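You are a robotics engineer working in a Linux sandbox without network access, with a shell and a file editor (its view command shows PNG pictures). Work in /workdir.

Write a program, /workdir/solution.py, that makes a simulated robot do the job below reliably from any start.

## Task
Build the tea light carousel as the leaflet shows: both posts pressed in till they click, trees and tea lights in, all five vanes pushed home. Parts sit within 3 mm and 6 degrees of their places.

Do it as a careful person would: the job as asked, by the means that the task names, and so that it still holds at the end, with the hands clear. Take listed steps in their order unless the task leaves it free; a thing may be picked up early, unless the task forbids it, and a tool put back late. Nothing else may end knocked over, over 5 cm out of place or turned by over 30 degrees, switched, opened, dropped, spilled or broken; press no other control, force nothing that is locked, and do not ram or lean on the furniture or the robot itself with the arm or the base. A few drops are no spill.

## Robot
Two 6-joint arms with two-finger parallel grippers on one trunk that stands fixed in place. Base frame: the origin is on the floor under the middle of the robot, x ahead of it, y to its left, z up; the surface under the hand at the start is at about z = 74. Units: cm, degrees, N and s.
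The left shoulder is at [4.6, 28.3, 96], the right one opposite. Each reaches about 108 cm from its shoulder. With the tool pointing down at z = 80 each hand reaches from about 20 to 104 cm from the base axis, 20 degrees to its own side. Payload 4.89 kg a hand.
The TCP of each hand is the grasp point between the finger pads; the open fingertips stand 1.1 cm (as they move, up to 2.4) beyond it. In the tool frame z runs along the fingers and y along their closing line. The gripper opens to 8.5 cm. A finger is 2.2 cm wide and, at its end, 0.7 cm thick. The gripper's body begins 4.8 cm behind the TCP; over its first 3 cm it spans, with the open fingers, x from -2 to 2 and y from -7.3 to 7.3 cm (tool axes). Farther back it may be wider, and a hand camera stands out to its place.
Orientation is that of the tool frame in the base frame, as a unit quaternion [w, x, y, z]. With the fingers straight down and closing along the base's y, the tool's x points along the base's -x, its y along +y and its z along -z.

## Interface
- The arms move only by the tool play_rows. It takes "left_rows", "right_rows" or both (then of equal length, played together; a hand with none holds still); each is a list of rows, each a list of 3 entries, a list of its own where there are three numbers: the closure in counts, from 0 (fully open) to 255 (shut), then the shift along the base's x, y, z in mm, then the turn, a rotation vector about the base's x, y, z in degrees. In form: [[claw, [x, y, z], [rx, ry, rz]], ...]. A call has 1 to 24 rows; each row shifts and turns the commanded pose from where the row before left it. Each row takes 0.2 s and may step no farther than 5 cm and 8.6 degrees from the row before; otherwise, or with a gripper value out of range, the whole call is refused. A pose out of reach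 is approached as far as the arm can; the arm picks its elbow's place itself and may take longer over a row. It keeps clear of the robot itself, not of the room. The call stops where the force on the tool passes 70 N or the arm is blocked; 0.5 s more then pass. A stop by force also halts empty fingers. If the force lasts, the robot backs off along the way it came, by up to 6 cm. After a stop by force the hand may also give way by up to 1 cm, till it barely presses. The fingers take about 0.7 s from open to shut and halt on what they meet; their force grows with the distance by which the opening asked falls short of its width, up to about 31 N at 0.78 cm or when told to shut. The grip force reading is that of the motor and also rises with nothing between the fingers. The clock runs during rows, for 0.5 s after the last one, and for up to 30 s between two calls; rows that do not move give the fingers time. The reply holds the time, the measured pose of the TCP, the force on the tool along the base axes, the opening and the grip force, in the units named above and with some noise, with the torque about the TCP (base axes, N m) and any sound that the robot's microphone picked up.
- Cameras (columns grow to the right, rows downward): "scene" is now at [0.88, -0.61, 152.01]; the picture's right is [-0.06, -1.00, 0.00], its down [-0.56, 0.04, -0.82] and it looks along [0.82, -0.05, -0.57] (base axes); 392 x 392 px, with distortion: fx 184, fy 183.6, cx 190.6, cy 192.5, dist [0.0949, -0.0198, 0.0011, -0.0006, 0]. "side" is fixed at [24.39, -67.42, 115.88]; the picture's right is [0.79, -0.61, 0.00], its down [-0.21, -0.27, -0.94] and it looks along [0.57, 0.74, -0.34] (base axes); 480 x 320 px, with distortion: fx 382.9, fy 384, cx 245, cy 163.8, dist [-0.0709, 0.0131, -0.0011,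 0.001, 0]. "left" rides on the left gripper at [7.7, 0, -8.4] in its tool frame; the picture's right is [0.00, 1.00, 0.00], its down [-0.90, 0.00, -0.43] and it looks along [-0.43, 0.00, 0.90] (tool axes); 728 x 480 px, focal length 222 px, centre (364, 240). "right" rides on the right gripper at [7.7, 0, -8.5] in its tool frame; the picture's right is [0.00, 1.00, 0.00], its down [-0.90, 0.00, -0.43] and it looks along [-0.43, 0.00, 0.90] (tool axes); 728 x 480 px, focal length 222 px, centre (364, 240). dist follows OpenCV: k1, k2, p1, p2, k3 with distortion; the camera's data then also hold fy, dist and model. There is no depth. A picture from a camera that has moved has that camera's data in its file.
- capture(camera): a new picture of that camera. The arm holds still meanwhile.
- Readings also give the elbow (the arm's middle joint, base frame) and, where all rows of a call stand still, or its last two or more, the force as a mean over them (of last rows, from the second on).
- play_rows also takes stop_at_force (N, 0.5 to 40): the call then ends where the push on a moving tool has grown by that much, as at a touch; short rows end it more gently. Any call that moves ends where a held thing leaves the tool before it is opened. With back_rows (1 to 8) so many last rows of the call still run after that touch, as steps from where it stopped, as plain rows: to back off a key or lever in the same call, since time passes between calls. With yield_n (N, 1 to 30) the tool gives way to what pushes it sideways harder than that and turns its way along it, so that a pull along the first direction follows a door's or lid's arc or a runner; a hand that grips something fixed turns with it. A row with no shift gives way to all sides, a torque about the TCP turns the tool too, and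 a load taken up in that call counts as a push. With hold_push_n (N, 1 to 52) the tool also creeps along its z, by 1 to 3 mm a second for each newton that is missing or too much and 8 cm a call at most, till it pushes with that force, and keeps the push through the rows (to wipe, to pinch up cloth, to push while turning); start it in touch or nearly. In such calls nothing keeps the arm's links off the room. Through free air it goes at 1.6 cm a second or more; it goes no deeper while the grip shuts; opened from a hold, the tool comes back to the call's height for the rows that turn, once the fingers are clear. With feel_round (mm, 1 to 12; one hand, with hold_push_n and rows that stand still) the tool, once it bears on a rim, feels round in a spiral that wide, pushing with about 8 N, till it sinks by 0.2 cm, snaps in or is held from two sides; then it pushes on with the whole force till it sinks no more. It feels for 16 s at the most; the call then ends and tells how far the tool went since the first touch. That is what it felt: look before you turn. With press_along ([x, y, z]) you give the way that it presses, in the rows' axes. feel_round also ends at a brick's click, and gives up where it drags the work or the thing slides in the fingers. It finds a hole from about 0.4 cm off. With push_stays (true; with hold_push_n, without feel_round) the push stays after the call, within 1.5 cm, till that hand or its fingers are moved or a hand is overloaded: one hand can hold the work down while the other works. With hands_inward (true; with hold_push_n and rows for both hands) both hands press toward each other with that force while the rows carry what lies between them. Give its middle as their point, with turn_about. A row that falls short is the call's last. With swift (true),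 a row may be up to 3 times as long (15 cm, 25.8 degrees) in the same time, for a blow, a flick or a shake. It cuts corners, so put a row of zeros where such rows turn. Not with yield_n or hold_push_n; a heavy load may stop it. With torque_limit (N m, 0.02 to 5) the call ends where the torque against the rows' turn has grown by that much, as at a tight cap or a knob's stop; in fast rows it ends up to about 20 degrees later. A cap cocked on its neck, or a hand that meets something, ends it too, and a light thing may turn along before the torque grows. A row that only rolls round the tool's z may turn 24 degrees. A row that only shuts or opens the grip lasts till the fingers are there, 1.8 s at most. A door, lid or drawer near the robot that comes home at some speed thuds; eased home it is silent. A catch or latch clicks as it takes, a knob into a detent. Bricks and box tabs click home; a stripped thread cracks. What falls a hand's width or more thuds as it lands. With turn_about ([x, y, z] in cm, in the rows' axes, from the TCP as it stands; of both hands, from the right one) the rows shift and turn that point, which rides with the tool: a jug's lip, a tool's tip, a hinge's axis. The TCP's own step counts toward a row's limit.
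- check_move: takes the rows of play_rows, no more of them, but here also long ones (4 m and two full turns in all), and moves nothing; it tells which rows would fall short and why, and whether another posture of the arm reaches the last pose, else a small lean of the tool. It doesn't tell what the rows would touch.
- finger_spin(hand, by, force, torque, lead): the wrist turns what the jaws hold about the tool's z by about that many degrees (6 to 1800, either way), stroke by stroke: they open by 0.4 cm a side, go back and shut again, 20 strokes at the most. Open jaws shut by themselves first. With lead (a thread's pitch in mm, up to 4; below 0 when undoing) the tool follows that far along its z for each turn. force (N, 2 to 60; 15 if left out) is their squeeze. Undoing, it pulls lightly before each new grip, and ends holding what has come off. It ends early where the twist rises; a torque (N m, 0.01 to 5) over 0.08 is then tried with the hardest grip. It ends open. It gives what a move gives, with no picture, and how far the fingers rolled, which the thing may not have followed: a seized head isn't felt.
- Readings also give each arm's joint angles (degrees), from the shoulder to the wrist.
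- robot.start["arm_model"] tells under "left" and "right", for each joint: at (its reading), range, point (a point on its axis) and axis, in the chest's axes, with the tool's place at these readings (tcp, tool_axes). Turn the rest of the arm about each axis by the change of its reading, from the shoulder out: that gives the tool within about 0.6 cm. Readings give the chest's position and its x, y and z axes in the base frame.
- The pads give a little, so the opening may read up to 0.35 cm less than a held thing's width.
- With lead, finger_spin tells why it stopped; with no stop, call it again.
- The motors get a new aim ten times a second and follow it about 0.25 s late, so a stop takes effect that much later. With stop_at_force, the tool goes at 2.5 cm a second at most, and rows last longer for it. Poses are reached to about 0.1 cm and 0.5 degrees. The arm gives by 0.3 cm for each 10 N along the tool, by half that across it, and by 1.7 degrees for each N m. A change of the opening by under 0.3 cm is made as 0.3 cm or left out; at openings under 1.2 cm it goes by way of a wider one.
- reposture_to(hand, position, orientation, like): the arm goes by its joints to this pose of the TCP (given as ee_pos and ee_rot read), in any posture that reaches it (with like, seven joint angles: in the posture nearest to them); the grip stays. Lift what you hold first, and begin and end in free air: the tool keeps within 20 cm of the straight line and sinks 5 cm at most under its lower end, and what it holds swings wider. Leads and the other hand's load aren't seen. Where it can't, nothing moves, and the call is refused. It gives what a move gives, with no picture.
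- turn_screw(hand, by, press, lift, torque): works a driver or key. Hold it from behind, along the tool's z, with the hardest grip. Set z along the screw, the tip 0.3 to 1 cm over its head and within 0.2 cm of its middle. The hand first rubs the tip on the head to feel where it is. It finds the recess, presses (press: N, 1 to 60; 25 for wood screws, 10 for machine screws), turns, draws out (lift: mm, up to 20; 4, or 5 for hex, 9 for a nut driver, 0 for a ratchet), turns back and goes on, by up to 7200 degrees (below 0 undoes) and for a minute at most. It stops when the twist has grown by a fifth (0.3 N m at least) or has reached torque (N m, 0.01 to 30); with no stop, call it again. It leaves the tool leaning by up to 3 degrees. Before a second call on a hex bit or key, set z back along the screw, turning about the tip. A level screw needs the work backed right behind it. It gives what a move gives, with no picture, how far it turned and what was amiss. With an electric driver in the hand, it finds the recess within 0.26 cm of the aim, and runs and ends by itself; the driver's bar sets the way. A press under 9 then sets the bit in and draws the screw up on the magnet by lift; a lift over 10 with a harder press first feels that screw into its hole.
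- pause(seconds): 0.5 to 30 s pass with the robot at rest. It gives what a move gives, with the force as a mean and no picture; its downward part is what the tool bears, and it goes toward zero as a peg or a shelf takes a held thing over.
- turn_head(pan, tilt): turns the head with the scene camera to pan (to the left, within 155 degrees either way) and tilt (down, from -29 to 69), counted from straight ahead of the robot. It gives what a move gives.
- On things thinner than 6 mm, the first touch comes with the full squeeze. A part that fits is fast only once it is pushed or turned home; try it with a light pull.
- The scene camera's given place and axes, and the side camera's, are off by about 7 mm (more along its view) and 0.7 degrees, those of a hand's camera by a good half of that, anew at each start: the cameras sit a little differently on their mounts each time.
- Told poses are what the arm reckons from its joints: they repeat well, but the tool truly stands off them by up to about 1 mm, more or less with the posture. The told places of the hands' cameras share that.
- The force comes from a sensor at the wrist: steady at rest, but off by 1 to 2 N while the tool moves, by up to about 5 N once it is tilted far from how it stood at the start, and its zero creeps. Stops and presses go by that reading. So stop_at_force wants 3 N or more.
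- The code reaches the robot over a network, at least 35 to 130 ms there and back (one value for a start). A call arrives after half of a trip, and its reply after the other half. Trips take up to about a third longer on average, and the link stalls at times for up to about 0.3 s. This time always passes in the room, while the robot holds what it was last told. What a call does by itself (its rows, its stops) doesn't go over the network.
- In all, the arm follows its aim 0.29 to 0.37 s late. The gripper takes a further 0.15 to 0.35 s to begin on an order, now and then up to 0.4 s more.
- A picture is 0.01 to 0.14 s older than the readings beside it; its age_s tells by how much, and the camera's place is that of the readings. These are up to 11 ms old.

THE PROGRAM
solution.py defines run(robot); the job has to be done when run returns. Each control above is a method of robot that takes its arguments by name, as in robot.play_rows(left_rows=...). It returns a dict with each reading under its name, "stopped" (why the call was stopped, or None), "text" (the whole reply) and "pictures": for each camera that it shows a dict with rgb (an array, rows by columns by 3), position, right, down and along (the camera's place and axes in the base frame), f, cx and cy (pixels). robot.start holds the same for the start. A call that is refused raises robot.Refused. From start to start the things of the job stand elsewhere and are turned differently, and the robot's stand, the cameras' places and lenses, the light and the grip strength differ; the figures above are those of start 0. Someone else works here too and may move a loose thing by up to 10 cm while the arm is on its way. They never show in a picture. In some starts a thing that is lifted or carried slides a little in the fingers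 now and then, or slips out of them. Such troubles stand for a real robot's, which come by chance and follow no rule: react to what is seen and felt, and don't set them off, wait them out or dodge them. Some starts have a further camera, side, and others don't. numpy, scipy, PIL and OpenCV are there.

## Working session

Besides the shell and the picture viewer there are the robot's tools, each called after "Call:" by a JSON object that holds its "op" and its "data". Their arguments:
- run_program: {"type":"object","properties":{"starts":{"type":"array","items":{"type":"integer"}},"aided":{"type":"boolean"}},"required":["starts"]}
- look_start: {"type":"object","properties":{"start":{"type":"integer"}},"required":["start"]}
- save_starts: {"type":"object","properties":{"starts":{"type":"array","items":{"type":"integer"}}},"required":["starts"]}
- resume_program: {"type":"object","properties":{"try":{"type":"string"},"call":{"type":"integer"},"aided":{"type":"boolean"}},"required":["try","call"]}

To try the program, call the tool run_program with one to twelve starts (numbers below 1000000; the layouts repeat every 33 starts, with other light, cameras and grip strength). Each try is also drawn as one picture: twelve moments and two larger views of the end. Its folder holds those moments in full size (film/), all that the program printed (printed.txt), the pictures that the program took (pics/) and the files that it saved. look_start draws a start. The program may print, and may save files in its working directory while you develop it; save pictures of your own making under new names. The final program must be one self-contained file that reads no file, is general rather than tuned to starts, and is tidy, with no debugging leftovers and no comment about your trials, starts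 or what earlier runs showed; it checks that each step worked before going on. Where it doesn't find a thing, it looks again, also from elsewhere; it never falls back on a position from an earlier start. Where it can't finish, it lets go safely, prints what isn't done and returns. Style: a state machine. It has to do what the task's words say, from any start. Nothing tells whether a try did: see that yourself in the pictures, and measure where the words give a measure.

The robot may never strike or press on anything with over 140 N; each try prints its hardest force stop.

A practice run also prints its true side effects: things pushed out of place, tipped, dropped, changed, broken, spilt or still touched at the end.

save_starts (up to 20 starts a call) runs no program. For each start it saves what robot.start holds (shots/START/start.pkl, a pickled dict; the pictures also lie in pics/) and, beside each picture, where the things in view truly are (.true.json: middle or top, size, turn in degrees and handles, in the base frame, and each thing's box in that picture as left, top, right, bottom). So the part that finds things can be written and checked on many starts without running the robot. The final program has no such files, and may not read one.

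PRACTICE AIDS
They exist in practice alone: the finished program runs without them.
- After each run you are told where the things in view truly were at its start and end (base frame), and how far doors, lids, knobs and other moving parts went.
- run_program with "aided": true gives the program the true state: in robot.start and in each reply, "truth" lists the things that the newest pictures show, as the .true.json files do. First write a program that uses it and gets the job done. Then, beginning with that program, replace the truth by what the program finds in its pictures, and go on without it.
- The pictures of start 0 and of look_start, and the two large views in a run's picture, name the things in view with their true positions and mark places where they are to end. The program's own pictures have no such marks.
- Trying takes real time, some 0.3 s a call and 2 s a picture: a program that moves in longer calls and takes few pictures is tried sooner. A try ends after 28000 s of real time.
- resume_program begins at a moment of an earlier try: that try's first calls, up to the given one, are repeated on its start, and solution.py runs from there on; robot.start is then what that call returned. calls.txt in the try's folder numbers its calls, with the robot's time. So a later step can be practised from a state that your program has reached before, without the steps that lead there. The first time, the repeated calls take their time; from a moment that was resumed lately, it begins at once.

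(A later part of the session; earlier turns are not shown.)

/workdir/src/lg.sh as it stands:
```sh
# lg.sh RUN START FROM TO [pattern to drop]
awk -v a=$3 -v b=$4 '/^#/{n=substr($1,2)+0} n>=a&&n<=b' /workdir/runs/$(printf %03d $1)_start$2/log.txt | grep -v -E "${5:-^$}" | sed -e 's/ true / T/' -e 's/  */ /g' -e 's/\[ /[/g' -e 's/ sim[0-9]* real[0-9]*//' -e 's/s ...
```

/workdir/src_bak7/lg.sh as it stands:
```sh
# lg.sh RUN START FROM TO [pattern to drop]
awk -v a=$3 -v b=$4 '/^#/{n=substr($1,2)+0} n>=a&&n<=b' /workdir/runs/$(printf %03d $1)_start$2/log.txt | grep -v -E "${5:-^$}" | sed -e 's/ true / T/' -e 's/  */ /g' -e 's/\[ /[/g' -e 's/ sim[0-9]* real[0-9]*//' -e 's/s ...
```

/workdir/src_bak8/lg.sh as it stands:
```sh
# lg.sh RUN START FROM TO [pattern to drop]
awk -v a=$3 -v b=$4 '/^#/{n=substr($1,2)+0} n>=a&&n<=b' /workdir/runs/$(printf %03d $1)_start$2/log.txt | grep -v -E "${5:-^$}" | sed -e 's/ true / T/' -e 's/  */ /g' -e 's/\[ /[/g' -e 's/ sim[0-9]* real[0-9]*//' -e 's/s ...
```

```bash
cd /workdir/src; python3 t_ins.py 51 28 light | sed 's/  */ /g; s/\[ /[/g' | cut -c1-150 | head -32; bash lg.sh 51 28 0 400 '^ *#[0-9]* [lr] ' 170 | grep -i 'light' | grep -v MISS | sed -n 1,22p
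```

```text
PLAN right
 #167 s0.76 e[-0.03 0.04 0.22] t0.4/3 | | depth -0.17 off z0.00 s-0.01 [0.05 -0.01 0. ] F[0.6 -0.2 1.4] -> ALIGN
 #173 s0.42 e[0.12 0.02 0.3 ] t0.0/6 | | depth -0.23 off z0.00 s-0.01 [0.15 -0.01 0. ] F[0.6 -0.5 1.7] -> ALIGN
 #178 s0.84 e[-0.01 0.03 0.13] t0.1/0 | | depth -0.33 off z0.00 s0.06 [-0.07 0.06 0. ] F[0. 0. 0.] -> ALIGN
 #183 s0.83 e[0.03 0.05 0.15] t0.1/1 | | depth -0.01 off z0.00 s-0.09 [0.27 -0.09 0. ] F[0.2 0.3 1.6] -> ALIGN
 #190 s0.83 e[0.06 0.07 0.14] t0.1/1 | | depth -0.29 off z0.00 s0.03 [0.13 0.03 0. ] F[0.1 -0.2 1.8] -> ALIGN
 #195 s0.82 e[0.06 0.08 0.11] t0.2/1 | | depth -0.22 off z0.00 s-0.15 [0.13 -0.15 0. ] F[0.9 0.2 1.5] -> ALIGN
 #200 s0.82 e[0.05 0. 0.18] t0.2/1 | | depth -0.29 off z0.00 s0.08 [-0.18 0.08 0. ] F[0. 0. 0.] -> ALIGN
 #205 s0.82 e[0.03 0.01 0.14] t0.2/1 | | depth -0.29 off z0.00 s0.11 [0. 0.11 0. ] F[-0.5 -0.7 3.2] -> ALIGN
 #210 s0.82 e[0.01 0.03 0.21] t0.2/1 | | depth -0.29 off z0.00 s-0.10 [-0.05 -0.1 0. ] F[0.1 -0.2 2.2] -> ALIGN
 #215 s0.81 e[0.04 0.06 0.22] t0.2/1 | | depth -0.31 off z0.00 s0.10 [0.2 0.1 0. ] F[0. 0. 0.] -> ALIGN
 #220 s0.81 e[0.06 0.08 0.15] t0.3/1 | | depth 0.03 off z0.00 s-0.16 [0.19 -0.16 0. ] F[0.1 0.4 1.4] -> ALIGN
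 #227 s0.81 e[0.07 0.03 0.12] t0.2/1 | | depth -0.30 off z0.00 s0.16 [-0.12 0.16 0. ] F[-0. -0.5 2. ] -> ALIGN
 #232 s0.81 e[0.05 0.04 0.12] t0.3/1 | | depth -0.30 off z0.00 s-0.02 [-0.18 -0.02 0. ] F[0.2 -0.2 2.1] -> ALIGN
 #237 s0.79 e[0.07 0.02 0.16] t0.3/2 | | depth -0.02 off z0.00 s-0.04 [0.35 -0.04 0. ] F[-0.1 -0. 1.4] -> ALIGN
 #245 s0.82 e[0.03 0.01 0.18] t0.2/1 | | depth -0.32 off z0.00 s0.10 [-0.33 0.1 0. ] F[0. 0. 0.] -> ALIGN
 #249 s0.82 e[0.01 0.09 0.16] t0.4/1 | | depth -0.26 off z0.00 s0.00 [0.36 0. 0. ] F[-0.5 -0.6 1.6] -> ALIGN
 #254 s0.82 e[0.04 0.05 0.14] t0.3/1 | | depth -0.01 off z0.00 s-0.12 [0.32 -0.12 0. ] F[0.1 -0.4 2.9] -> ALIGN
 #262 s0.82 e[0.08 0.04 0.12] t0.3/1 | | depth -0.30 off z0.00 s0.17 [-0.29 0.17 0. ] F[0. 0. 0.] -> ALIGN
 #267 s0.82 e[0.06 0.06 0.15] t0.3/1 | | depth -0.30 off z0.00 s-0.02 [-0.3 -0.02 0. ] F[0. 0. 0.] -> ALIGN
 #272 s0.81 e[0.1 0.02 0.21] t0.2/1 | | depth -0.29 off z0.00 s-0.07 [0.54 -0.07 0. ] F[0.1 -0.1 2. ] -> ALIGN
 #277 s0.84 e[0.04 0.03 0.11] t0.4/0 | | depth -0.28 off z0.00 s0.03 [0.48 0.03 0. ] F[0.2 -0.2 1.5] -> ALIGN
 #282 s0.83 e[0.06 0. 0.14] t0.1/0 | | depth -0.28 off z0.00 s-0.23 [0.45 -0.23 0. ] F[0.1 -0. 2. ] -> ALIGN
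 #287 s0.79 e[0. 0.04 0.17] t0.2/2 | | depth -0.27 off z0.00 s0.28 [0.09 0.28 0. ] F[0.7 -0.1 1.5] -> RECOVER
 #293 s0.87 e[0.09 0.13 0.15] t0.2/0 | | depth -0.11 off z0.00 s0.00 [0. 0. 0.] F[-0.3 0.1 0.2] -> RELEASE
PLAN left
 #317 s0.71 e[-0.12 0. 0.22] t0.5/1 | s0.86 e[-0.11 -0.01 -0.16] t0.0/0 | depth 0.23 off z0.00 s0.00 [0.04 0. 0. ] F[-0. -0.2 2. ] -> RELEASE
PLAN left
 #350 s0.62 e[-0.08 -0.03 0.15] t0.2/2 | | depth 0.10 off z0.00 s-0.02 [0.02 -0.02 0. ] F[0.2 -0.3 1.7] -> ALIGN
 #358 s0.77 e[-0.08 0. 0.29] t0.2/2 | | depth 0.09 off z0.00 s0.05 [0.13 0.05 0. ] F[-0. 0.2 0.7] -> ALIGN
 #367 s0.78 e[-0.08 0.03 0.21] t0.2/2 | | depth -0.21 off z0.00 s0.04 [-0.05 0.04 0. ] F[1.2 -0.1 1.5] -> ALIGN
 #373 s0.47 e[0.05 -0.01 0.3 ] t0.5/6 | | depth -0.12 off z0.00 s0.06 [0.22 0.06 0. ] F[-2.2 0.5 1.7] -> ALIGN
 f19 settle light v[13, 15, 11, 19] s0.90 [71.75 -17.55 75.82] t5.9 y-0 d[0.35 0.05 -0.08] r5.9 T[71.7 -17.6 75.7] t0 y175.0
 f20 fit light v[13, 15, 11, 19] s0.89 [71.69 -17.55 75.92] t0.0 y0 d[-0.17 -0.03 0.09] r0.0 T[71.7 -17.6 75.7] t0 y175.0
 f21 settle light v[11, 9, 13, 15] s0.80 [75.73 -39.17 74.95] t6.7 y0 d[0.43 0.03 -0.16] r20.6 T[75.7 -39.2 74.8] t0 y64.0
 f22 fit light v[11, 9, 13, 15] s0.75 [75.69 -39.22 74.82] t0.0 y0 d[-0.16 -0.03 -0.14] r0.0 T[75.7 -39.2 74.8] t0 y64.0
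#148 CHOOSE  plan right light [75.69 -39.22 74.82] -> [76.96 -0.03 76.74] cost 1.5 pitch 15
#153 FIND  f63 settle light v[155, 158] s0.74 [75.56 -39.03 75.11] t7.0 y0 d[-0.14 0.2 0.29] r7.0 T[75.7 -39.2 74.8] t0 y64.0
 f64 fit light v[155, 158] s0.77 [75.6 -39.07 74.98] t0.0 y0 d[0.1 -0.17 -0.14] r0.0 T[75.7 -39.2 74.8] t0 y64.0
#158 PICK  f65 fit light v[160] s0.82 [75.66 -39.33 74.82] t3.0 y0 d[0.06 -0.26 -0.16] r3.0 T[75.7 -39.2 74.8] t0 y64.0
 f66 fit light v[155, 158, 160] s0.79 [75.61 -39.07 74.95] t1.6 y0 d[0.01 0. -0.03] r1.6 T[75.7 -39.2 74.8] t0 y64.0
 f67 fit light v[164] s0.56 [75.54 -39.03 77.45] t1.9 y0 d[0.02 -0.15 0.1 ] r0.0 T[75.6 -39.2 77.3] t0 y64.0
#164 TRANSPORT #165 ALIGN  f68 fit light v[167] s0.76 [76.77 0.14 79.22] t0.4 y72 d[0.01 0.01 -0.01] r0.0 T[76.8 0.1 79. ] t3 y136.0
#171 ALIGN  f70 fit light v[173] s0.42 [76.82 0.12 79.2 ] t0.0 y72 d[0.1 -0.01 0.07] r0.2 T[76.7 0.1 78.9] t6 y136.0
#176 ALIGN  f72 fit light v[178] s0.84 [76.79 0.13 79.13] t0.1 y72 d[0. 0. 0.] r0.0 T[76.8 0.1 79. ] t0 y136.0
#181 ALIGN  f74 fit light v[183] s0.83 [76.73 0.15 79.15] t0.1 y72 d[0.01 -0. 0. ] r0.1 T[76.7 0.1 79. ] t1 y136.0
#188 ALIGN  f76 fit light v[190] s0.83 [76.76 0.17 79.14] t0.1 y72 d[0.01 -0. 0. ] r0.1 T[76.7 0.1 79. ] t1 y136.0
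#193 ALIGN  f78 fit light v[195] s0.82 [76.76 0.18 79.11] t0.2 y72 d[0.02 -0. 0. ] r0.2 T[76.7 0.1 79. ] t1 y136.0
#198 ALIGN  f80 fit light v[200] s0.82 [76.75 0.1 79.18] t0.2 y72 d[0.02 -0. 0. ] r0.2 T[76.7 0.1 79. ] t1 y136.0
#203 ALIGN  f82 fit light v[205] s0.82 [76.73 0.11 79.14] t0.2 y72 d[0.02 -0. 0. ] r0.2 T[76.7 0.1 79. ] t1 y136.0
#208 ALIGN  f84 fit light v[210] s0.82 [76.81 0.13 79.11] t0.2 y71 d[0.02 -0.01 0. ] r0.2 T[76.8 0.1 78.9] t1 y136.0
#213 ALIGN  f86 fit light v[215] s0.81 [76.84 0.16 79.12] t0.2 y72 d[0.03 -0.01 0. ] r0.3 T[76.8 0.1 78.9] t1 y136.0
#218 ALIGN  f88 fit light v[220] s0.81 [76.76 0.18 79.15] t0.3 y71 d[0.03 -0.01 0.01] r0.3 T[76.7 0.1 79. ] t1 y136.0
#225 ALIGN  f90 fit light v[227] s0.81 [76.87 0.13 79.12] t0.2 y72 d[0.03 -0.01 0. ] r0.3 T[76.8 0.1 79. ] t1 y136.0
```

```bash
cd /workdir/src; wc -l a_head.py b_shapes.py c_view.py d_find.py e_room.py f_arm.py g_plan.py h_job.py; cat a_head.py b_shapes.py
```

```text
   165 a_head.py
   304 b_shapes.py
   282 c_view.py
   148 d_find.py
   153 e_room.py
   244 f_arm.py
   299 g_plan.py
   701 h_job.py
  2296 total
from enum import Enum, auto
from functools import cached_property
from itertools import islice

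import cv2
import numpy as np
from scipy import ndimage
from scipy.optimize import linear_sum_assignment
from scipy.spatial.transform import Rotation

UP = np.array([0.0, 0.0, 1.0])
HANDS = ("left", "right")


# --------------------------------------------------------------------------- geometry

def unit(v):
    v = np.asarray(v, float)
    return v / np.maximum(np.linalg.norm(v, axis=-1, keepdims=True), 1e-12)


def turn(rotvec_deg):
    """Rotation matrix of a rotation vector in degrees."""
    return cv2.Rodrigues(np.radians(np.asarray(rotvec_deg, float)))[0]


def turn_of(R):
    """Rotation vector, in degrees, of a rotation matrix."""
    return np.degrees(Rotation.from_matrix(R).as_rotvec())


def frame(R=None, p=(0.0, 0.0, 0.0)):
    T = np.eye(4)
    if R is not None:
        T[:3, :3] = R
    T[:3, 3] = p
    return T


def inverse(T):
    return np.linalg.inv(T)


def carry(T, points):
    return np.asarray(points, float) @ T[:3, :3].T + T[:3, 3]


def shifted(T, by):
    T = T.copy()
    T[..., :3, 3] += by
    return T


def apart(A, B):
    """Distance and angle between two poses."""
    return np.linalg.norm(A[:3, 3] - B[:3, 3]), np.linalg.norm(turn_of(A[:3, :3] @ B[:3, :3].T))


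def blend(A, B, share):
    R = turn(share * turn_of(B[:3, :3] @ A[:3, :3].T)) @ A[:3, :3]
    return frame(R, A[:3, 3] + share * (B[:3, 3] - A[:3, 3]))


def line(A, B, step, degrees=4.0):
    """Evenly spaced poses after A up to B."""
    distance, angle = apart(A, B)
    count = int(np.ceil(max(distance / step, angle / degrees, 1e-6)))
    return [blend(A, B, (i + 1) / count) for i in range(count)]


def yawed(deg, p=(0.0, 0.0, 0.0)):
    return frame(turn([0, 0, deg]), p)


def angle_between(a, b):
    return float(np.degrees(np.arccos(np.clip(unit(a) @ unit(b), -1, 1))))


def heading(v):
    return float(np.degrees(np.arctan2(v[1], v[0])))


def wrap(deg, period=360.0):
    return (deg + period / 2) % period - period / 2


def swing(a, b):
    """The shortest rotation that takes direction a to direction b."""
    axis = np.cross(unit(a), unit(b))
    if np.linalg.norm(axis) < 1e-9:
        axis = np.cross(a, [0.3, 0.5, 0.8])
    return turn(unit(axis) * angle_between(a, b))


def tool_turn(yaw, pitch, roll=0.0):
    """Fingers down, leant forward by pitch toward yaw; at roll 0 the camera is underneath."""
    return turn([0, 0, yaw]) @ turn([0, -pitch, 0]) @ np.diag([-1.0, 1.0, -1.0]) @ turn([0, 0, roll])


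# --------------------------------------------------------------------------- kinematics

class Kinematics:
    """Closed-form model of one arm in the posture family in which it starts.

    A posture is (swivel, shoulder, forearm, wrist pitch, wrist yaw, roll) in degrees.
    """

    def __init__(self, start, hand):
        model = start["arm_model"][hand]
        chest = frame(np.array(start["chest axes"]).T, start["chest position"])
        real = [i for i, axis in enumerate(model["axis"]) if np.any(axis)]
        points = carry(chest, np.array(model["point"])[real])
        axes = unit(np.array(model["axis"])[real] @ chest[:3, :3].T)
        tcp = carry(chest, model["tcp"])
        across = unit(axes[1] * [1, 1, 0])
        flat = points - np.outer(points @ across, across)
        wrist = points[4] + axes[4] * ((points[5] - points[4]) @ axes[4])
        self.shoulder = np.array([points[0, 0], points[0, 1], points[1, 2]])
        self.upper = np.linalg.norm(flat[2] - flat[1])
        self.fore = np.linalg.norm(flat[3] - flat[2])
        self.link = np.linalg.norm(wrist - across * (wrist @ across) - flat[3])
        self.offset = (wrist - self.shoulder) @ across
        self.tool = np.linalg.norm(tcp - wrist)

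    def solve(self, T):
        """Postures for tool poses T (..., 4, 4), and by how many cm each lies within reach."""
        z, x = T[..., :3, 2], T[..., :3, 0]
        wrist = T[..., :3, 3] - self.tool * z - self.shoulder
        rho = np.maximum(np.hypot(wrist[..., 0], wrist[..., 1]), 15.0)
        swivel = np.arctan2(wrist[..., 1], wrist[..., 0]) - np.arcsin(self.offset / rho)
        out = np.stack([np.cos(swivel), np.sin(swivel), 0 * swivel], -1)
        across = np.cross(UP, out)
        link = unit(np.cross(z, across))
        end = wrist - self.link * link
        r, h = np.sum(end * out, -1), end[..., 2]
        span = np.hypot(r, h)
        a, b = self.upper, self.fore
        rise = np.arctan2(h, r)
        upper = rise + np.arccos(np.clip((a * a + span ** 2 - b * b) / (2 * a * span), -1, 1))
        fore = rise - np.arccos(np.clip((b * b + span ** 2 - a * a) / (2 * b * span), -1, 1))
        pitch = np.arctan2(link[..., 2], np.sum(link * out, -1))
        lean = np.arcsin(np.clip(np.sum(z * across, -1), -1, 1))
        roll = np.arctan2(np.sum(np.cross(-link, x) * z, -1), np.sum(-link * x, -1))
        q = np.degrees(np.stack([swivel, upper, fore, pitch, lean, roll], -1))
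        bend, from_forearm = q[..., 3] - q[..., 2], q[..., 4] * np.sign(self.offset)
        limits = np.minimum.reduce([3 * (174.5 - np.abs(q[..., 5])), 54 + from_forearm, 72 - from_forearm, 155 - bend, bend + 55])
        return q, np.minimum.reduce([a + b - 0.1 - span, span - 32, limits / 4])

    def place(self, q):
        """Tool poses and the points (elbow, forearm end, wrist elbow, wrist) of postures q (..., 6)."""
        swivel, upper, fore, pitch, lean, roll = np.moveaxis(np.radians(q), -1, 0)[..., None]
        out = np.concatenate([np.cos(swivel), np.sin(swivel), 0 * swivel], -1)
        across = np.cross(UP, out)
        elbow = self.shoulder + self.upper * (np.cos(upper) * out + np.sin(upper) * UP)
        end = elbow + self.fore * (np.cos(fore) * out + np.sin(fore) * UP)
        link = np.cos(pitch) * out + np.sin(pitch) * UP
        corner = end + self.offset * across
        wrist = corner + self.link * link
        z = np.cos(lean) * np.cross(across, link) + np.sin(lean) * across
        x = -np.cos(roll) * link - np.sin(roll) * np.cross(z, link)
        T = np.zeros(np.shape(q)[:-1] + (4, 4))
        T[..., :3, :] = np.stack([x, np.cross(z, x), z, wrist + self.tool * z], -1)
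        T[..., 3, 3] = 1
        return T, np.stack([elbow, end, corner, wrist], -2)


# --------------------------------------------------------------------------- shapes

OUTLINE, CREASE, HOLE, PAINT = range(4)
WOOD, WHITE, RED, GREEN, YELLOW, BROWN, BLUE, DULL, UNSEEN = range(9)


class Shape:
    """A rigid thing: edges that a camera can find, solids that hide them, and blocks to keep clear of.

    Each edge sample holds its point, tangent, the normals of its two faces, the way out of the
    material, and its kind.
    """

    def __init__(self, spacing, is_round=False):
        self.spacing, self.is_round = spacing, is_round
        self.edges = np.zeros((0, 16))
        self.cones = []
        self.lathes = []
        self.prisms = []
        self.blocks = np.zeros((0, 7))
        self.reach = 0.0

    def add(self, points, tangents, normal_a, normal_b, outward, kind):
        columns = np.broadcast_arrays(points, unit(tangents), normal_a, normal_b, unit(outward))
        self.edges = np.vstack([self.edges, np.hstack(columns + (np.full((len(points), 1), kind),))])
        self.reach = max(self.reach, 2 * np.linalg.norm(points, axis=1).max())

    def ring(self, centre, radius, normal_a, normal_b, kind):
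        """A level circle; the normals are given as (radial, up)."""
        phi = np.linspace(0, 2 * np.pi, max(24, int(2 * np.pi * radius / self.spacing)), endpoint=False)
        out = np.stack([np.cos(phi), np.sin(phi), 0 * phi], 1)
        a, b = (n[0] * out + n[1] * UP for n in (normal_a, normal_b))
        self.add(np.asarray(centre) + radius * out, np.cross(UP, out), a, b, -out if kind == HOLE else a + b, kind)
        return self

    def hole(self, centre, radius, facing=1):
        return self.ring(centre, radius, (0, facing), (0, facing), HOLE)

    def line(self, a, b, normal_a, normal_b, outward, kind):
        a, b = np.asarray(a, float), np.asarray(b, float)
        count = max(1, int(round(np.linalg.norm(b - a) / self.spacing)))
        self.add(a + np.outer((np.arange(count) + 0.5) / count, b - a), b - a, normal_a, normal_b, outward, kind)
        return self

    def lathe(self, profile, at=(0.0, 0.0), creases=(), plain=()):
        """A turned solid with the given (radius, height) profile, listed from the bottom up."""
        profile = np.array([(0, profile[0][1])] + list(profile) + [(0, profile[-1][1])], float)
        steps = np.diff(profile, axis=0)
        normals = unit(np.stack([steps[:, 1], -steps[:, 0]], 1))
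        for i, (radius, z) in enumerate(profile[1:-1]):
            convex = steps[i, 0] * steps[i + 1, 1] - steps[i, 1] * steps[i + 1, 0] > 0
            if radius > 0.1 and i not in plain and (convex or i in creases):
                self.ring((*at, z), radius, normals[i], normals[i + 1], CREASE if i in creases else OUTLINE)
        for a, b, normal in zip(profile[:-1], profile[1:], normals):
            if b[1] - a[1] > 0.15:
                count = max(1, int(round(np.linalg.norm(b - a) / self.spacing)))
                for s in (np.arange(count) + 0.5) / count:
                    self.cones.append((*at, *(a + s * (b - a)), *normal))
        self.lathes.append((np.array(at), profile[1:-1, 1] + 1e-6 * np.arange(len(profile) - 2), profile[1:-1, 0]))
        self.reach = max(self.reach, 2 * (np.linalg.norm(profile, axis=1).max() + np.linalg.norm(at)))
        return self

    def prism(self, corners, bottom, top, top_kind=OUTLINE):
        """An upright solid over a polygon that is listed counter-clockwise."""
        corners = np.array(corners, float)
        for a, b in zip(corners, np.roll(corners, -1, 0)):
            side = unit([b[1] - a[1], a[0] - b[0], 0])
            self.line((*a, top), (*b, top), side, UP, side + UP, top_kind)
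            self.line((*a, bottom), (*b, bottom), side, -UP, side - UP, OUTLINE)
        self.prisms.append((corners, bottom, top))
        return self

    def block(self, bottom, top, radius=0.0, half=(0.0, 0.0), at=(0.0, 0.0)):
        """An upright box with rounded corners; with no half sizes, a cylinder."""
        self.blocks = np.vstack([self.blocks, [*at, (bottom + top) / 2, *half, (top - bottom) / 2, radius]])
        return self

    def distance(self, points):
        """Signed distance of points from the blocks."""
        gap = np.abs(points[..., None, :] - self.blocks[:, :3]) - self.blocks[:, 3:6]
        side = np.hypot(np.maximum(gap[..., 0], 0), np.maximum(gap[..., 1], 0)) - self.blocks[:, 6]
        side += np.minimum(np.maximum(gap[..., 0], gap[..., 1]), 0)
        outside = np.hypot(np.maximum(side, 0), np.maximum(gap[..., 2], 0))
        return (outside + np.minimum(np.maximum(side, gap[..., 2]), 0)).min(-1)

    @cached_property
    def balls(self):
        """Balls (x, y, z, radius) that together stand for the blocks."""
        balls = []
        for x, y, z, hx, hy, hz, radius in self.blocks:
            r = min(max(radius, min(hx, hy)), hz, 1.0)
            spans = [np.linspace(-h, h, 1 + int(np.ceil(2 * h / 0.9))) for h in np.maximum([hx + radius - r, hy + radius - r, hz - r], 0)]
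            if radius > r:
                phi = np.linspace(0, 2 * np.pi, int(6 * radius) + 4, endpoint=False)
                spots = [(k * (radius - r) * np.cos(a), k * (radius - r) * np.sin(a)) for a in phi for k in (1, 0.5)[:1 + (radius > 2.2)]]
            else:
                spots = [(a, b) for a in spans[0] for b in spans[1]]
            balls += [(x + a, y + b, z + c, r) for a, b in spots for c in spans[2]]
        return np.array(balls)

    def contains(self, points, skin=0.03):
        x, y, z = np.moveaxis(points, -1, 0)
        inside = np.zeros(x.shape, bool)
        for at, heights, radii in self.lathes:
            level = (z > heights[0] + skin) & (z < heights[-1] - skin)
            inside[level] |= np.hypot(x[level] - at[0], y[level] - at[1]) < np.interp(z[level], heights, radii) - skin
        for corners, bottom, top in self.prisms:
            level = (z > bottom + skin) & (z < top - skin)
            u, v = x[level], y[level]
            odd = np.zeros(u.shape, bool)
            for a, b in zip(corners, np.roll(corners, -1, 0)):
                if a[1] != b[1]:
                    odd ^= ((a[1] > v) != (b[1] > v)) & (u < a[0] + (v - a[1]) * (b[0] - a[0]) / (b[1] - a[1]))
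            inside[level] |= odd
        return inside

    def seen_from(self, eye):
        """Points, tangents, outward directions and kinds of the edges in sight of eye."""
        e = self.edges
        sight = unit(eye - e[:, :3])
        a, b, kind = np.sum(e[:, 6:9] * sight, 1), np.sum(e[:, 9:12] * sight, 1), e[:, 15]
        contour = (a > 0) != (b > 0)
        keep = np.where(kind >= HOLE, a > np.where(kind == HOLE, 0.42, 0.08), contour | ((kind == CREASE) & (np.minimum(a, b) > 0)))
        found = [np.column_stack([e[:, :6], e[:, 12:15], np.where(contour & (kind == CREASE), OUTLINE, kind)])[keep]]
        if self.cones:
            x, y, radius, z, n_out, n_up = np.array(self.cones).T
            cosine = (radius - n_up * (eye[2] - z) / n_out) / np.maximum(np.hypot(eye[0] - x, eye[1] - y), 1e-6)
            for sign in (-1, 1):
                phi = np.arctan2(eye[1] - y, eye[0] - x) + sign * np.arccos(np.clip(cosine, -1, 1))
                c, s = np.cos(phi), np.sin(phi)
                found.append(np.column_stack([x + radius * c, y + radius * s, z, -n_up * c, -n_up * s, n_out,
                                              n_out * c, n_out * s, n_up, 0 * z + OUTLINE])[np.abs(cosine) < 0.95])
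        found = np.vstack(found)
        steps = 0.12 * 1.12 ** np.arange(44)
        rays = found[:, None, :3] + steps[steps < self.reach, None] * unit(eye - found[:, :3])[:, None]
        found = found[~self.contains(rays).any(1)]
        return found[:, :3], found[:, 3:6], found[:, 6:9], found[:, 9].astype(int)


# Sizes of the kit, in cm. A part's origin lies on its axis, at its lowest point unless noted.
MAT_HALF = np.array([16.0, 36.0])
BOARD_RIM = 1.0            # bare wood round the mat
MAT_RISE = 0.87            # the board's mat above the table
RACK_RISE = 1.35           # the brown racks above the mat
BASE_RISE = 2.0            # the base's top above the mat
POST_SPAN, CUP_SPAN, TREE_SPAN = 7.2, 6.9, 2.9
BEARING_TOP, CUP_RIM = 1.0, 0.4
PIN, DISC, BOSS = 0.9, 0.77, 2.27
TREE_PEG, POST_PEG, POST_SHOULDER, POST_LENGTH = 0.7, 1.2, 12.2, 13.4
BRIDGE_THICKNESS = 1.0
SPINDLE_LENGTH, SPINDLE_FOOT = 15.0, 1.81
HUB_RADIUS, HUB_HEIGHT, HUB_BORE = 2.6, 2.0, 1.3
SLOT_HEIGHT, SLOT_SLANT, SLOT_DEPTH = 1.0, 30.0, 1.33
VANE_LENGTH, TAB = 8.2, 1.45
VANE_SAG = frame(turn([0, 2.2, -3.0]), (0, 0.04, 0.03))    # how a vane hangs in the play of its slot


def base_shape():
    """Origin in the middle of the top face; x runs through the cups and y through the post holes."""
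    shape = Shape(0.08).lathe([(0.89, 0), (0.89, BEARING_TOP)], creases=(1,)).hole((0, 0, BEARING_TOP), 0.3)
    shape.block(-BASE_RISE, 0, 9.3).block(0, BEARING_TOP, 0.9)
    for sign in (-1, 1):
        shape.spacing = 0.08
        shape.hole((0, sign * POST_SPAN, 0), 0.485)
        shape.spacing = 0.4
        shape.lathe([(2.09, 0), (2.09, CUP_RIM)], at=(sign * CUP_SPAN, 0)).block(0, CUP_RIM, 2.1, at=(sign * CUP_SPAN, 0))
    return shape


def turntable_shape():
    """Origin in the middle of the disc's underside; x runs through the trees' holes."""
    shape = Shape(0.2).lathe([(0.25, -PIN), (0.25, 0), (4.19, 0), (4.19, DISC - 0.06), (4.13, DISC)], plain=(0,))
    shape.spacing = 0.1
    shape.lathe([(1.075, DISC), (1.075, BOSS)], creases=(0, 1)).hole((0, 0, BOSS), 0.5)
    shape.hole((TREE_SPAN, 0, DISC), 0.385).hole((-TREE_SPAN, 0, DISC), 0.385)
    return shape.block(-PIN, 0, 0.25).block(0, DISC, 4.2).block(DISC, BOSS, 1.08)


def tree_shape():
    shape = Shape(0.1, True).lathe([(0.35, 0), (0.35, TREE_PEG), (1.08, TREE_PEG), (1.08, 1.63), (0.82, 1.92), (0.95, 2.07),
                                    (0.78, 3.0), (0.62, 3.25), (0.67, 3.4), (0.56, 3.95), (0.03, 5.19)])
    return shape.block(0, TREE_PEG, 0.35).block(TREE_PEG, 2.4, 1.08).block(2.4, 4.0, 0.85).block(4.0, 5.2, 0.5)


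def light_shape():
    """The cup mirrors its surroundings, so only its rim and the wax are looked for."""
    shape = Shape(0.12, True).ring((0, 0, 1.5), 1.9, (0, 1), (0, 1), PAINT)
    return shape.block(0, 1.55, 1.9).block(1.55, 2.2, 0.1)


def post_shape():
    shape = Shape(0.15, True).lathe([(0.35, 0), (0.45, 0.12), (0.45, POST_PEG), (0.87, POST_PEG), (0.87, 2.05), (0.6, 2.5),
                                     (0.69, 2.8), (0.69, 11.2), (0.6, 11.4), (0.78, 11.9), (0.78, POST_SHOULDER),
                                     (0.47, POST_SHOULDER), (0.47, 13.1), (0.3, POST_LENGTH)])
    return shape.block(0, POST_LENGTH, 0.47).block(POST_PEG, 2.4, 0.88).block(2.4, POST_SHOULDER, 0.76)


def bridge_shape():
    """x runs along the bar."""
    shape = Shape(0.2).prism([(-8.7, -1.3), (8.7, -1.3), (8.7, 1.3), (-8.7, 1.3)], 0, BRIDGE_THICKNESS)
    shape.spacing = 0.08
    for x, radius in ((-POST_SPAN, 0.5), (0, 0.58), (POST_SPAN, 0.5)):
        shape.hole((x, 0, BRIDGE_THICKNESS), radius)
    return shape.block(0, BRIDGE_THICKNESS, half=(8.7, 1.3))


def spindle_shape():
    top = SPINDLE_LENGTH
    return Shape(0.15, True).lathe([(0.38, 0), (0.48, 0.12), (0.48, top - 0.12), (0.38, top)]).block(0, top, 0.5)


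END_FOR_END = frame(turn([180, 0, 0]), SPINDLE_LENGTH * UP)


def slot_frame(index):
    """A slot's mouth in the hub's frame: x points outward and z is the normal of the vane that it takes."""
    return yawed(72 * index) @ frame(turn([SLOT_SLANT, 0, 0]), (HUB_RADIUS, 0, SLOT_HEIGHT))


def hub_shape():
    r, h = HUB_RADIUS, HUB_HEIGHT
    shape = Shape(0.16).lathe([(r - 0.09, 0), (r, 0.09), (r, h - 0.09), (r - 0.09, h)]).block(0, h, r)
    corners = np.array([(-0.62, -0.16), (0.62, -0.16), (0.62, 0.16), (-0.62, 0.16)])
    for index in range(5):
        slot = slot_frame(index)
        for a, b in zip(corners, np.roll(corners, -1, 0)):
            count = int(np.linalg.norm(b - a) / 0.07)
            flat = a + np.outer((np.arange(count) + 0.5) / count, b - a)
            points = carry(slot, np.column_stack([0 * flat[:, 0], flat]))
            points -= np.outer(r - np.sqrt(2 * r * r - np.sum(points[:, :2] ** 2, 1)), slot[:3, 0])
            normal = unit(points * [1, 1, 0])
            inward = slot[:3, :3] @ [0, a[1] - b[1], b[0] - a[0]]
            shape.add(points, np.gradient(points, axis=0), normal, normal, inward, HOLE)
    return shape


def vane_shape():
    """Origin in the middle of the tab's end; x runs along the blade."""
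    half = [(0, 0.47), (0.2, 0.6), (TAB, 0.6), (TAB, 0.93), (TAB + 0.25, 1.18), (4.47, 1.8), (7.95, 1.79), (VANE_LENGTH, 1.59)]
    shape = Shape(0.12).prism([(x, -y) for x, y in half] + half[::-1], -0.15, 0.15)
    shape.line((6.6, -1.5, 0.15), (6.6, 1.5, 0.15), UP, UP, (1, 0, 0), PAINT)
    shape.block(-0.15, 0.15, half=(0.75, 0.6), at=(0.75, 0)).block(-0.15, 0.15, half=(0.75, 1.4), at=(2.2, 0))
    return shape.block(-0.15, 0.15, half=(2.62, 1.8), at=(5.58, 0))


SHAPES = {"board": Shape(1.0).block(-MAT_RISE, 0, half=MAT_HALF + BOARD_RIM),
          "base": base_shape(), "turntable": turntable_shape(), "tree": tree_shape(), "light": light_shape(),
          "post": post_shape(), "bridge": bridge_shape(), "spindle": spindle_shape(), "hub": hub_shape(),
          "vane": vane_shape()}


# --------------------------------------------------------------------------- the gripper

PAD_HALF = 1.1


def fingertip(width):
    """How far the fingertips stand beyond the TCP."""
    return np.sqrt(5.75 ** 2 - (width / 2 - 0.57) ** 2) - 3.32


def gripper_bars(width):
    """One half of the gripper as bars: two (y, z) ends, half the width along x and half the thickness."""
    y, tip = width / 2, fingertip(width)
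    knuckle = (5.4 + 0.1 * width, -6.1 - 0.3 * width)
    return [((y + 0.37, tip), (y + 0.37, tip - 3.8), PAD_HALF, 0.37),
            ((y + 0.55, tip - 1.0), (y + 1.15, tip - 4.6), 1.0, 0.45),
            ((y + 0.3, tip - 4.5), (y + 3.1, tip - 5.2), 1.0, 0.65),
            ((y + 0.9, tip - 3.9), (1.32, -7.75), 1.9, 0.65),
            ((y + 2.4, tip - 4.5), knuckle, 1.4, 0.75),
            ((1.3, -5.1), (1.3, -9.0), 1.8, 1.3)]


def gripper_balls(width):
    """Balls (x, y, z, radius) in the tool frame that stand for the hand with its camera; the pads' corners come first."""
    balls = [(x, side * (width / 2 + y), fingertip(width), 0) for x in (-PAD_HALF, PAD_HALF) for y in (0, 0.72) for side in (-1, 1)]
    for a, b, half, thick in gripper_bars(width):
        a, b = np.array(a), np.array(b)
        a = a + unit(b - a) * min(thick, 0.6)
        for s in np.linspace(0, 1, 1 + int(np.linalg.norm(b - a) / (1.9 * thick))):
            y, z = a + s * (b - a)
            for x in np.linspace(-1, 1, 2 + (half > 2.2 * thick)) * (half - 0.8 * thick):
                balls += [(x, y, z, thick), (x, -y, z, thick)]
    balls += [(0, 0, z, 4.0) for z in (-11.0, -13.5, -16.0, -18.5)] + [(0, 0, -21.0, 4.3), (0, 0, -24.5, 5.2)]
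    balls += [(0, y, -8.6, 2.0) for y in (-3.8, 3.8)] + [(5.4, 0, -11.0, 1.4), (-4.0, 0, -11.5, 1.2)]
    balls += [(8.25 + 0.9 * x, y, -9.55 + 0.43 * x, 1.55) for x in (-1.0, 1.0) for y in (-1.0, 1.0)]
    return np.array(balls)


def behind_gripper(eye, points, width, margin=0.12):
    """Which points the gripper hides from eye, all in the tool frame."""
    hidden = np.zeros(len(points), bool)
    for a, b, half, thick in gripper_bars(width):
        for side in (-1, 1):
            a3, b3 = np.array([0, side * a[0], a[1]]), np.array([0, side * b[0], b[1]])
            along = unit(b3 - a3)
            axes = np.array([[1, 0, 0], np.cross(along, [1, 0, 0]), along])
            size = np.array([half, thick, np.linalg.norm(b3 - a3) / 2]) + margin
            start, way = axes @ (eye - (a3 + b3) / 2), (points - eye) @ axes.T + 1e-9
            enter, leave = (-np.sign(way) * size - start) / way, (np.sign(way) * size - start) / way
            hidden |= enter.max(1) < np.minimum(leave.min(1), 1)
    return hidden
```

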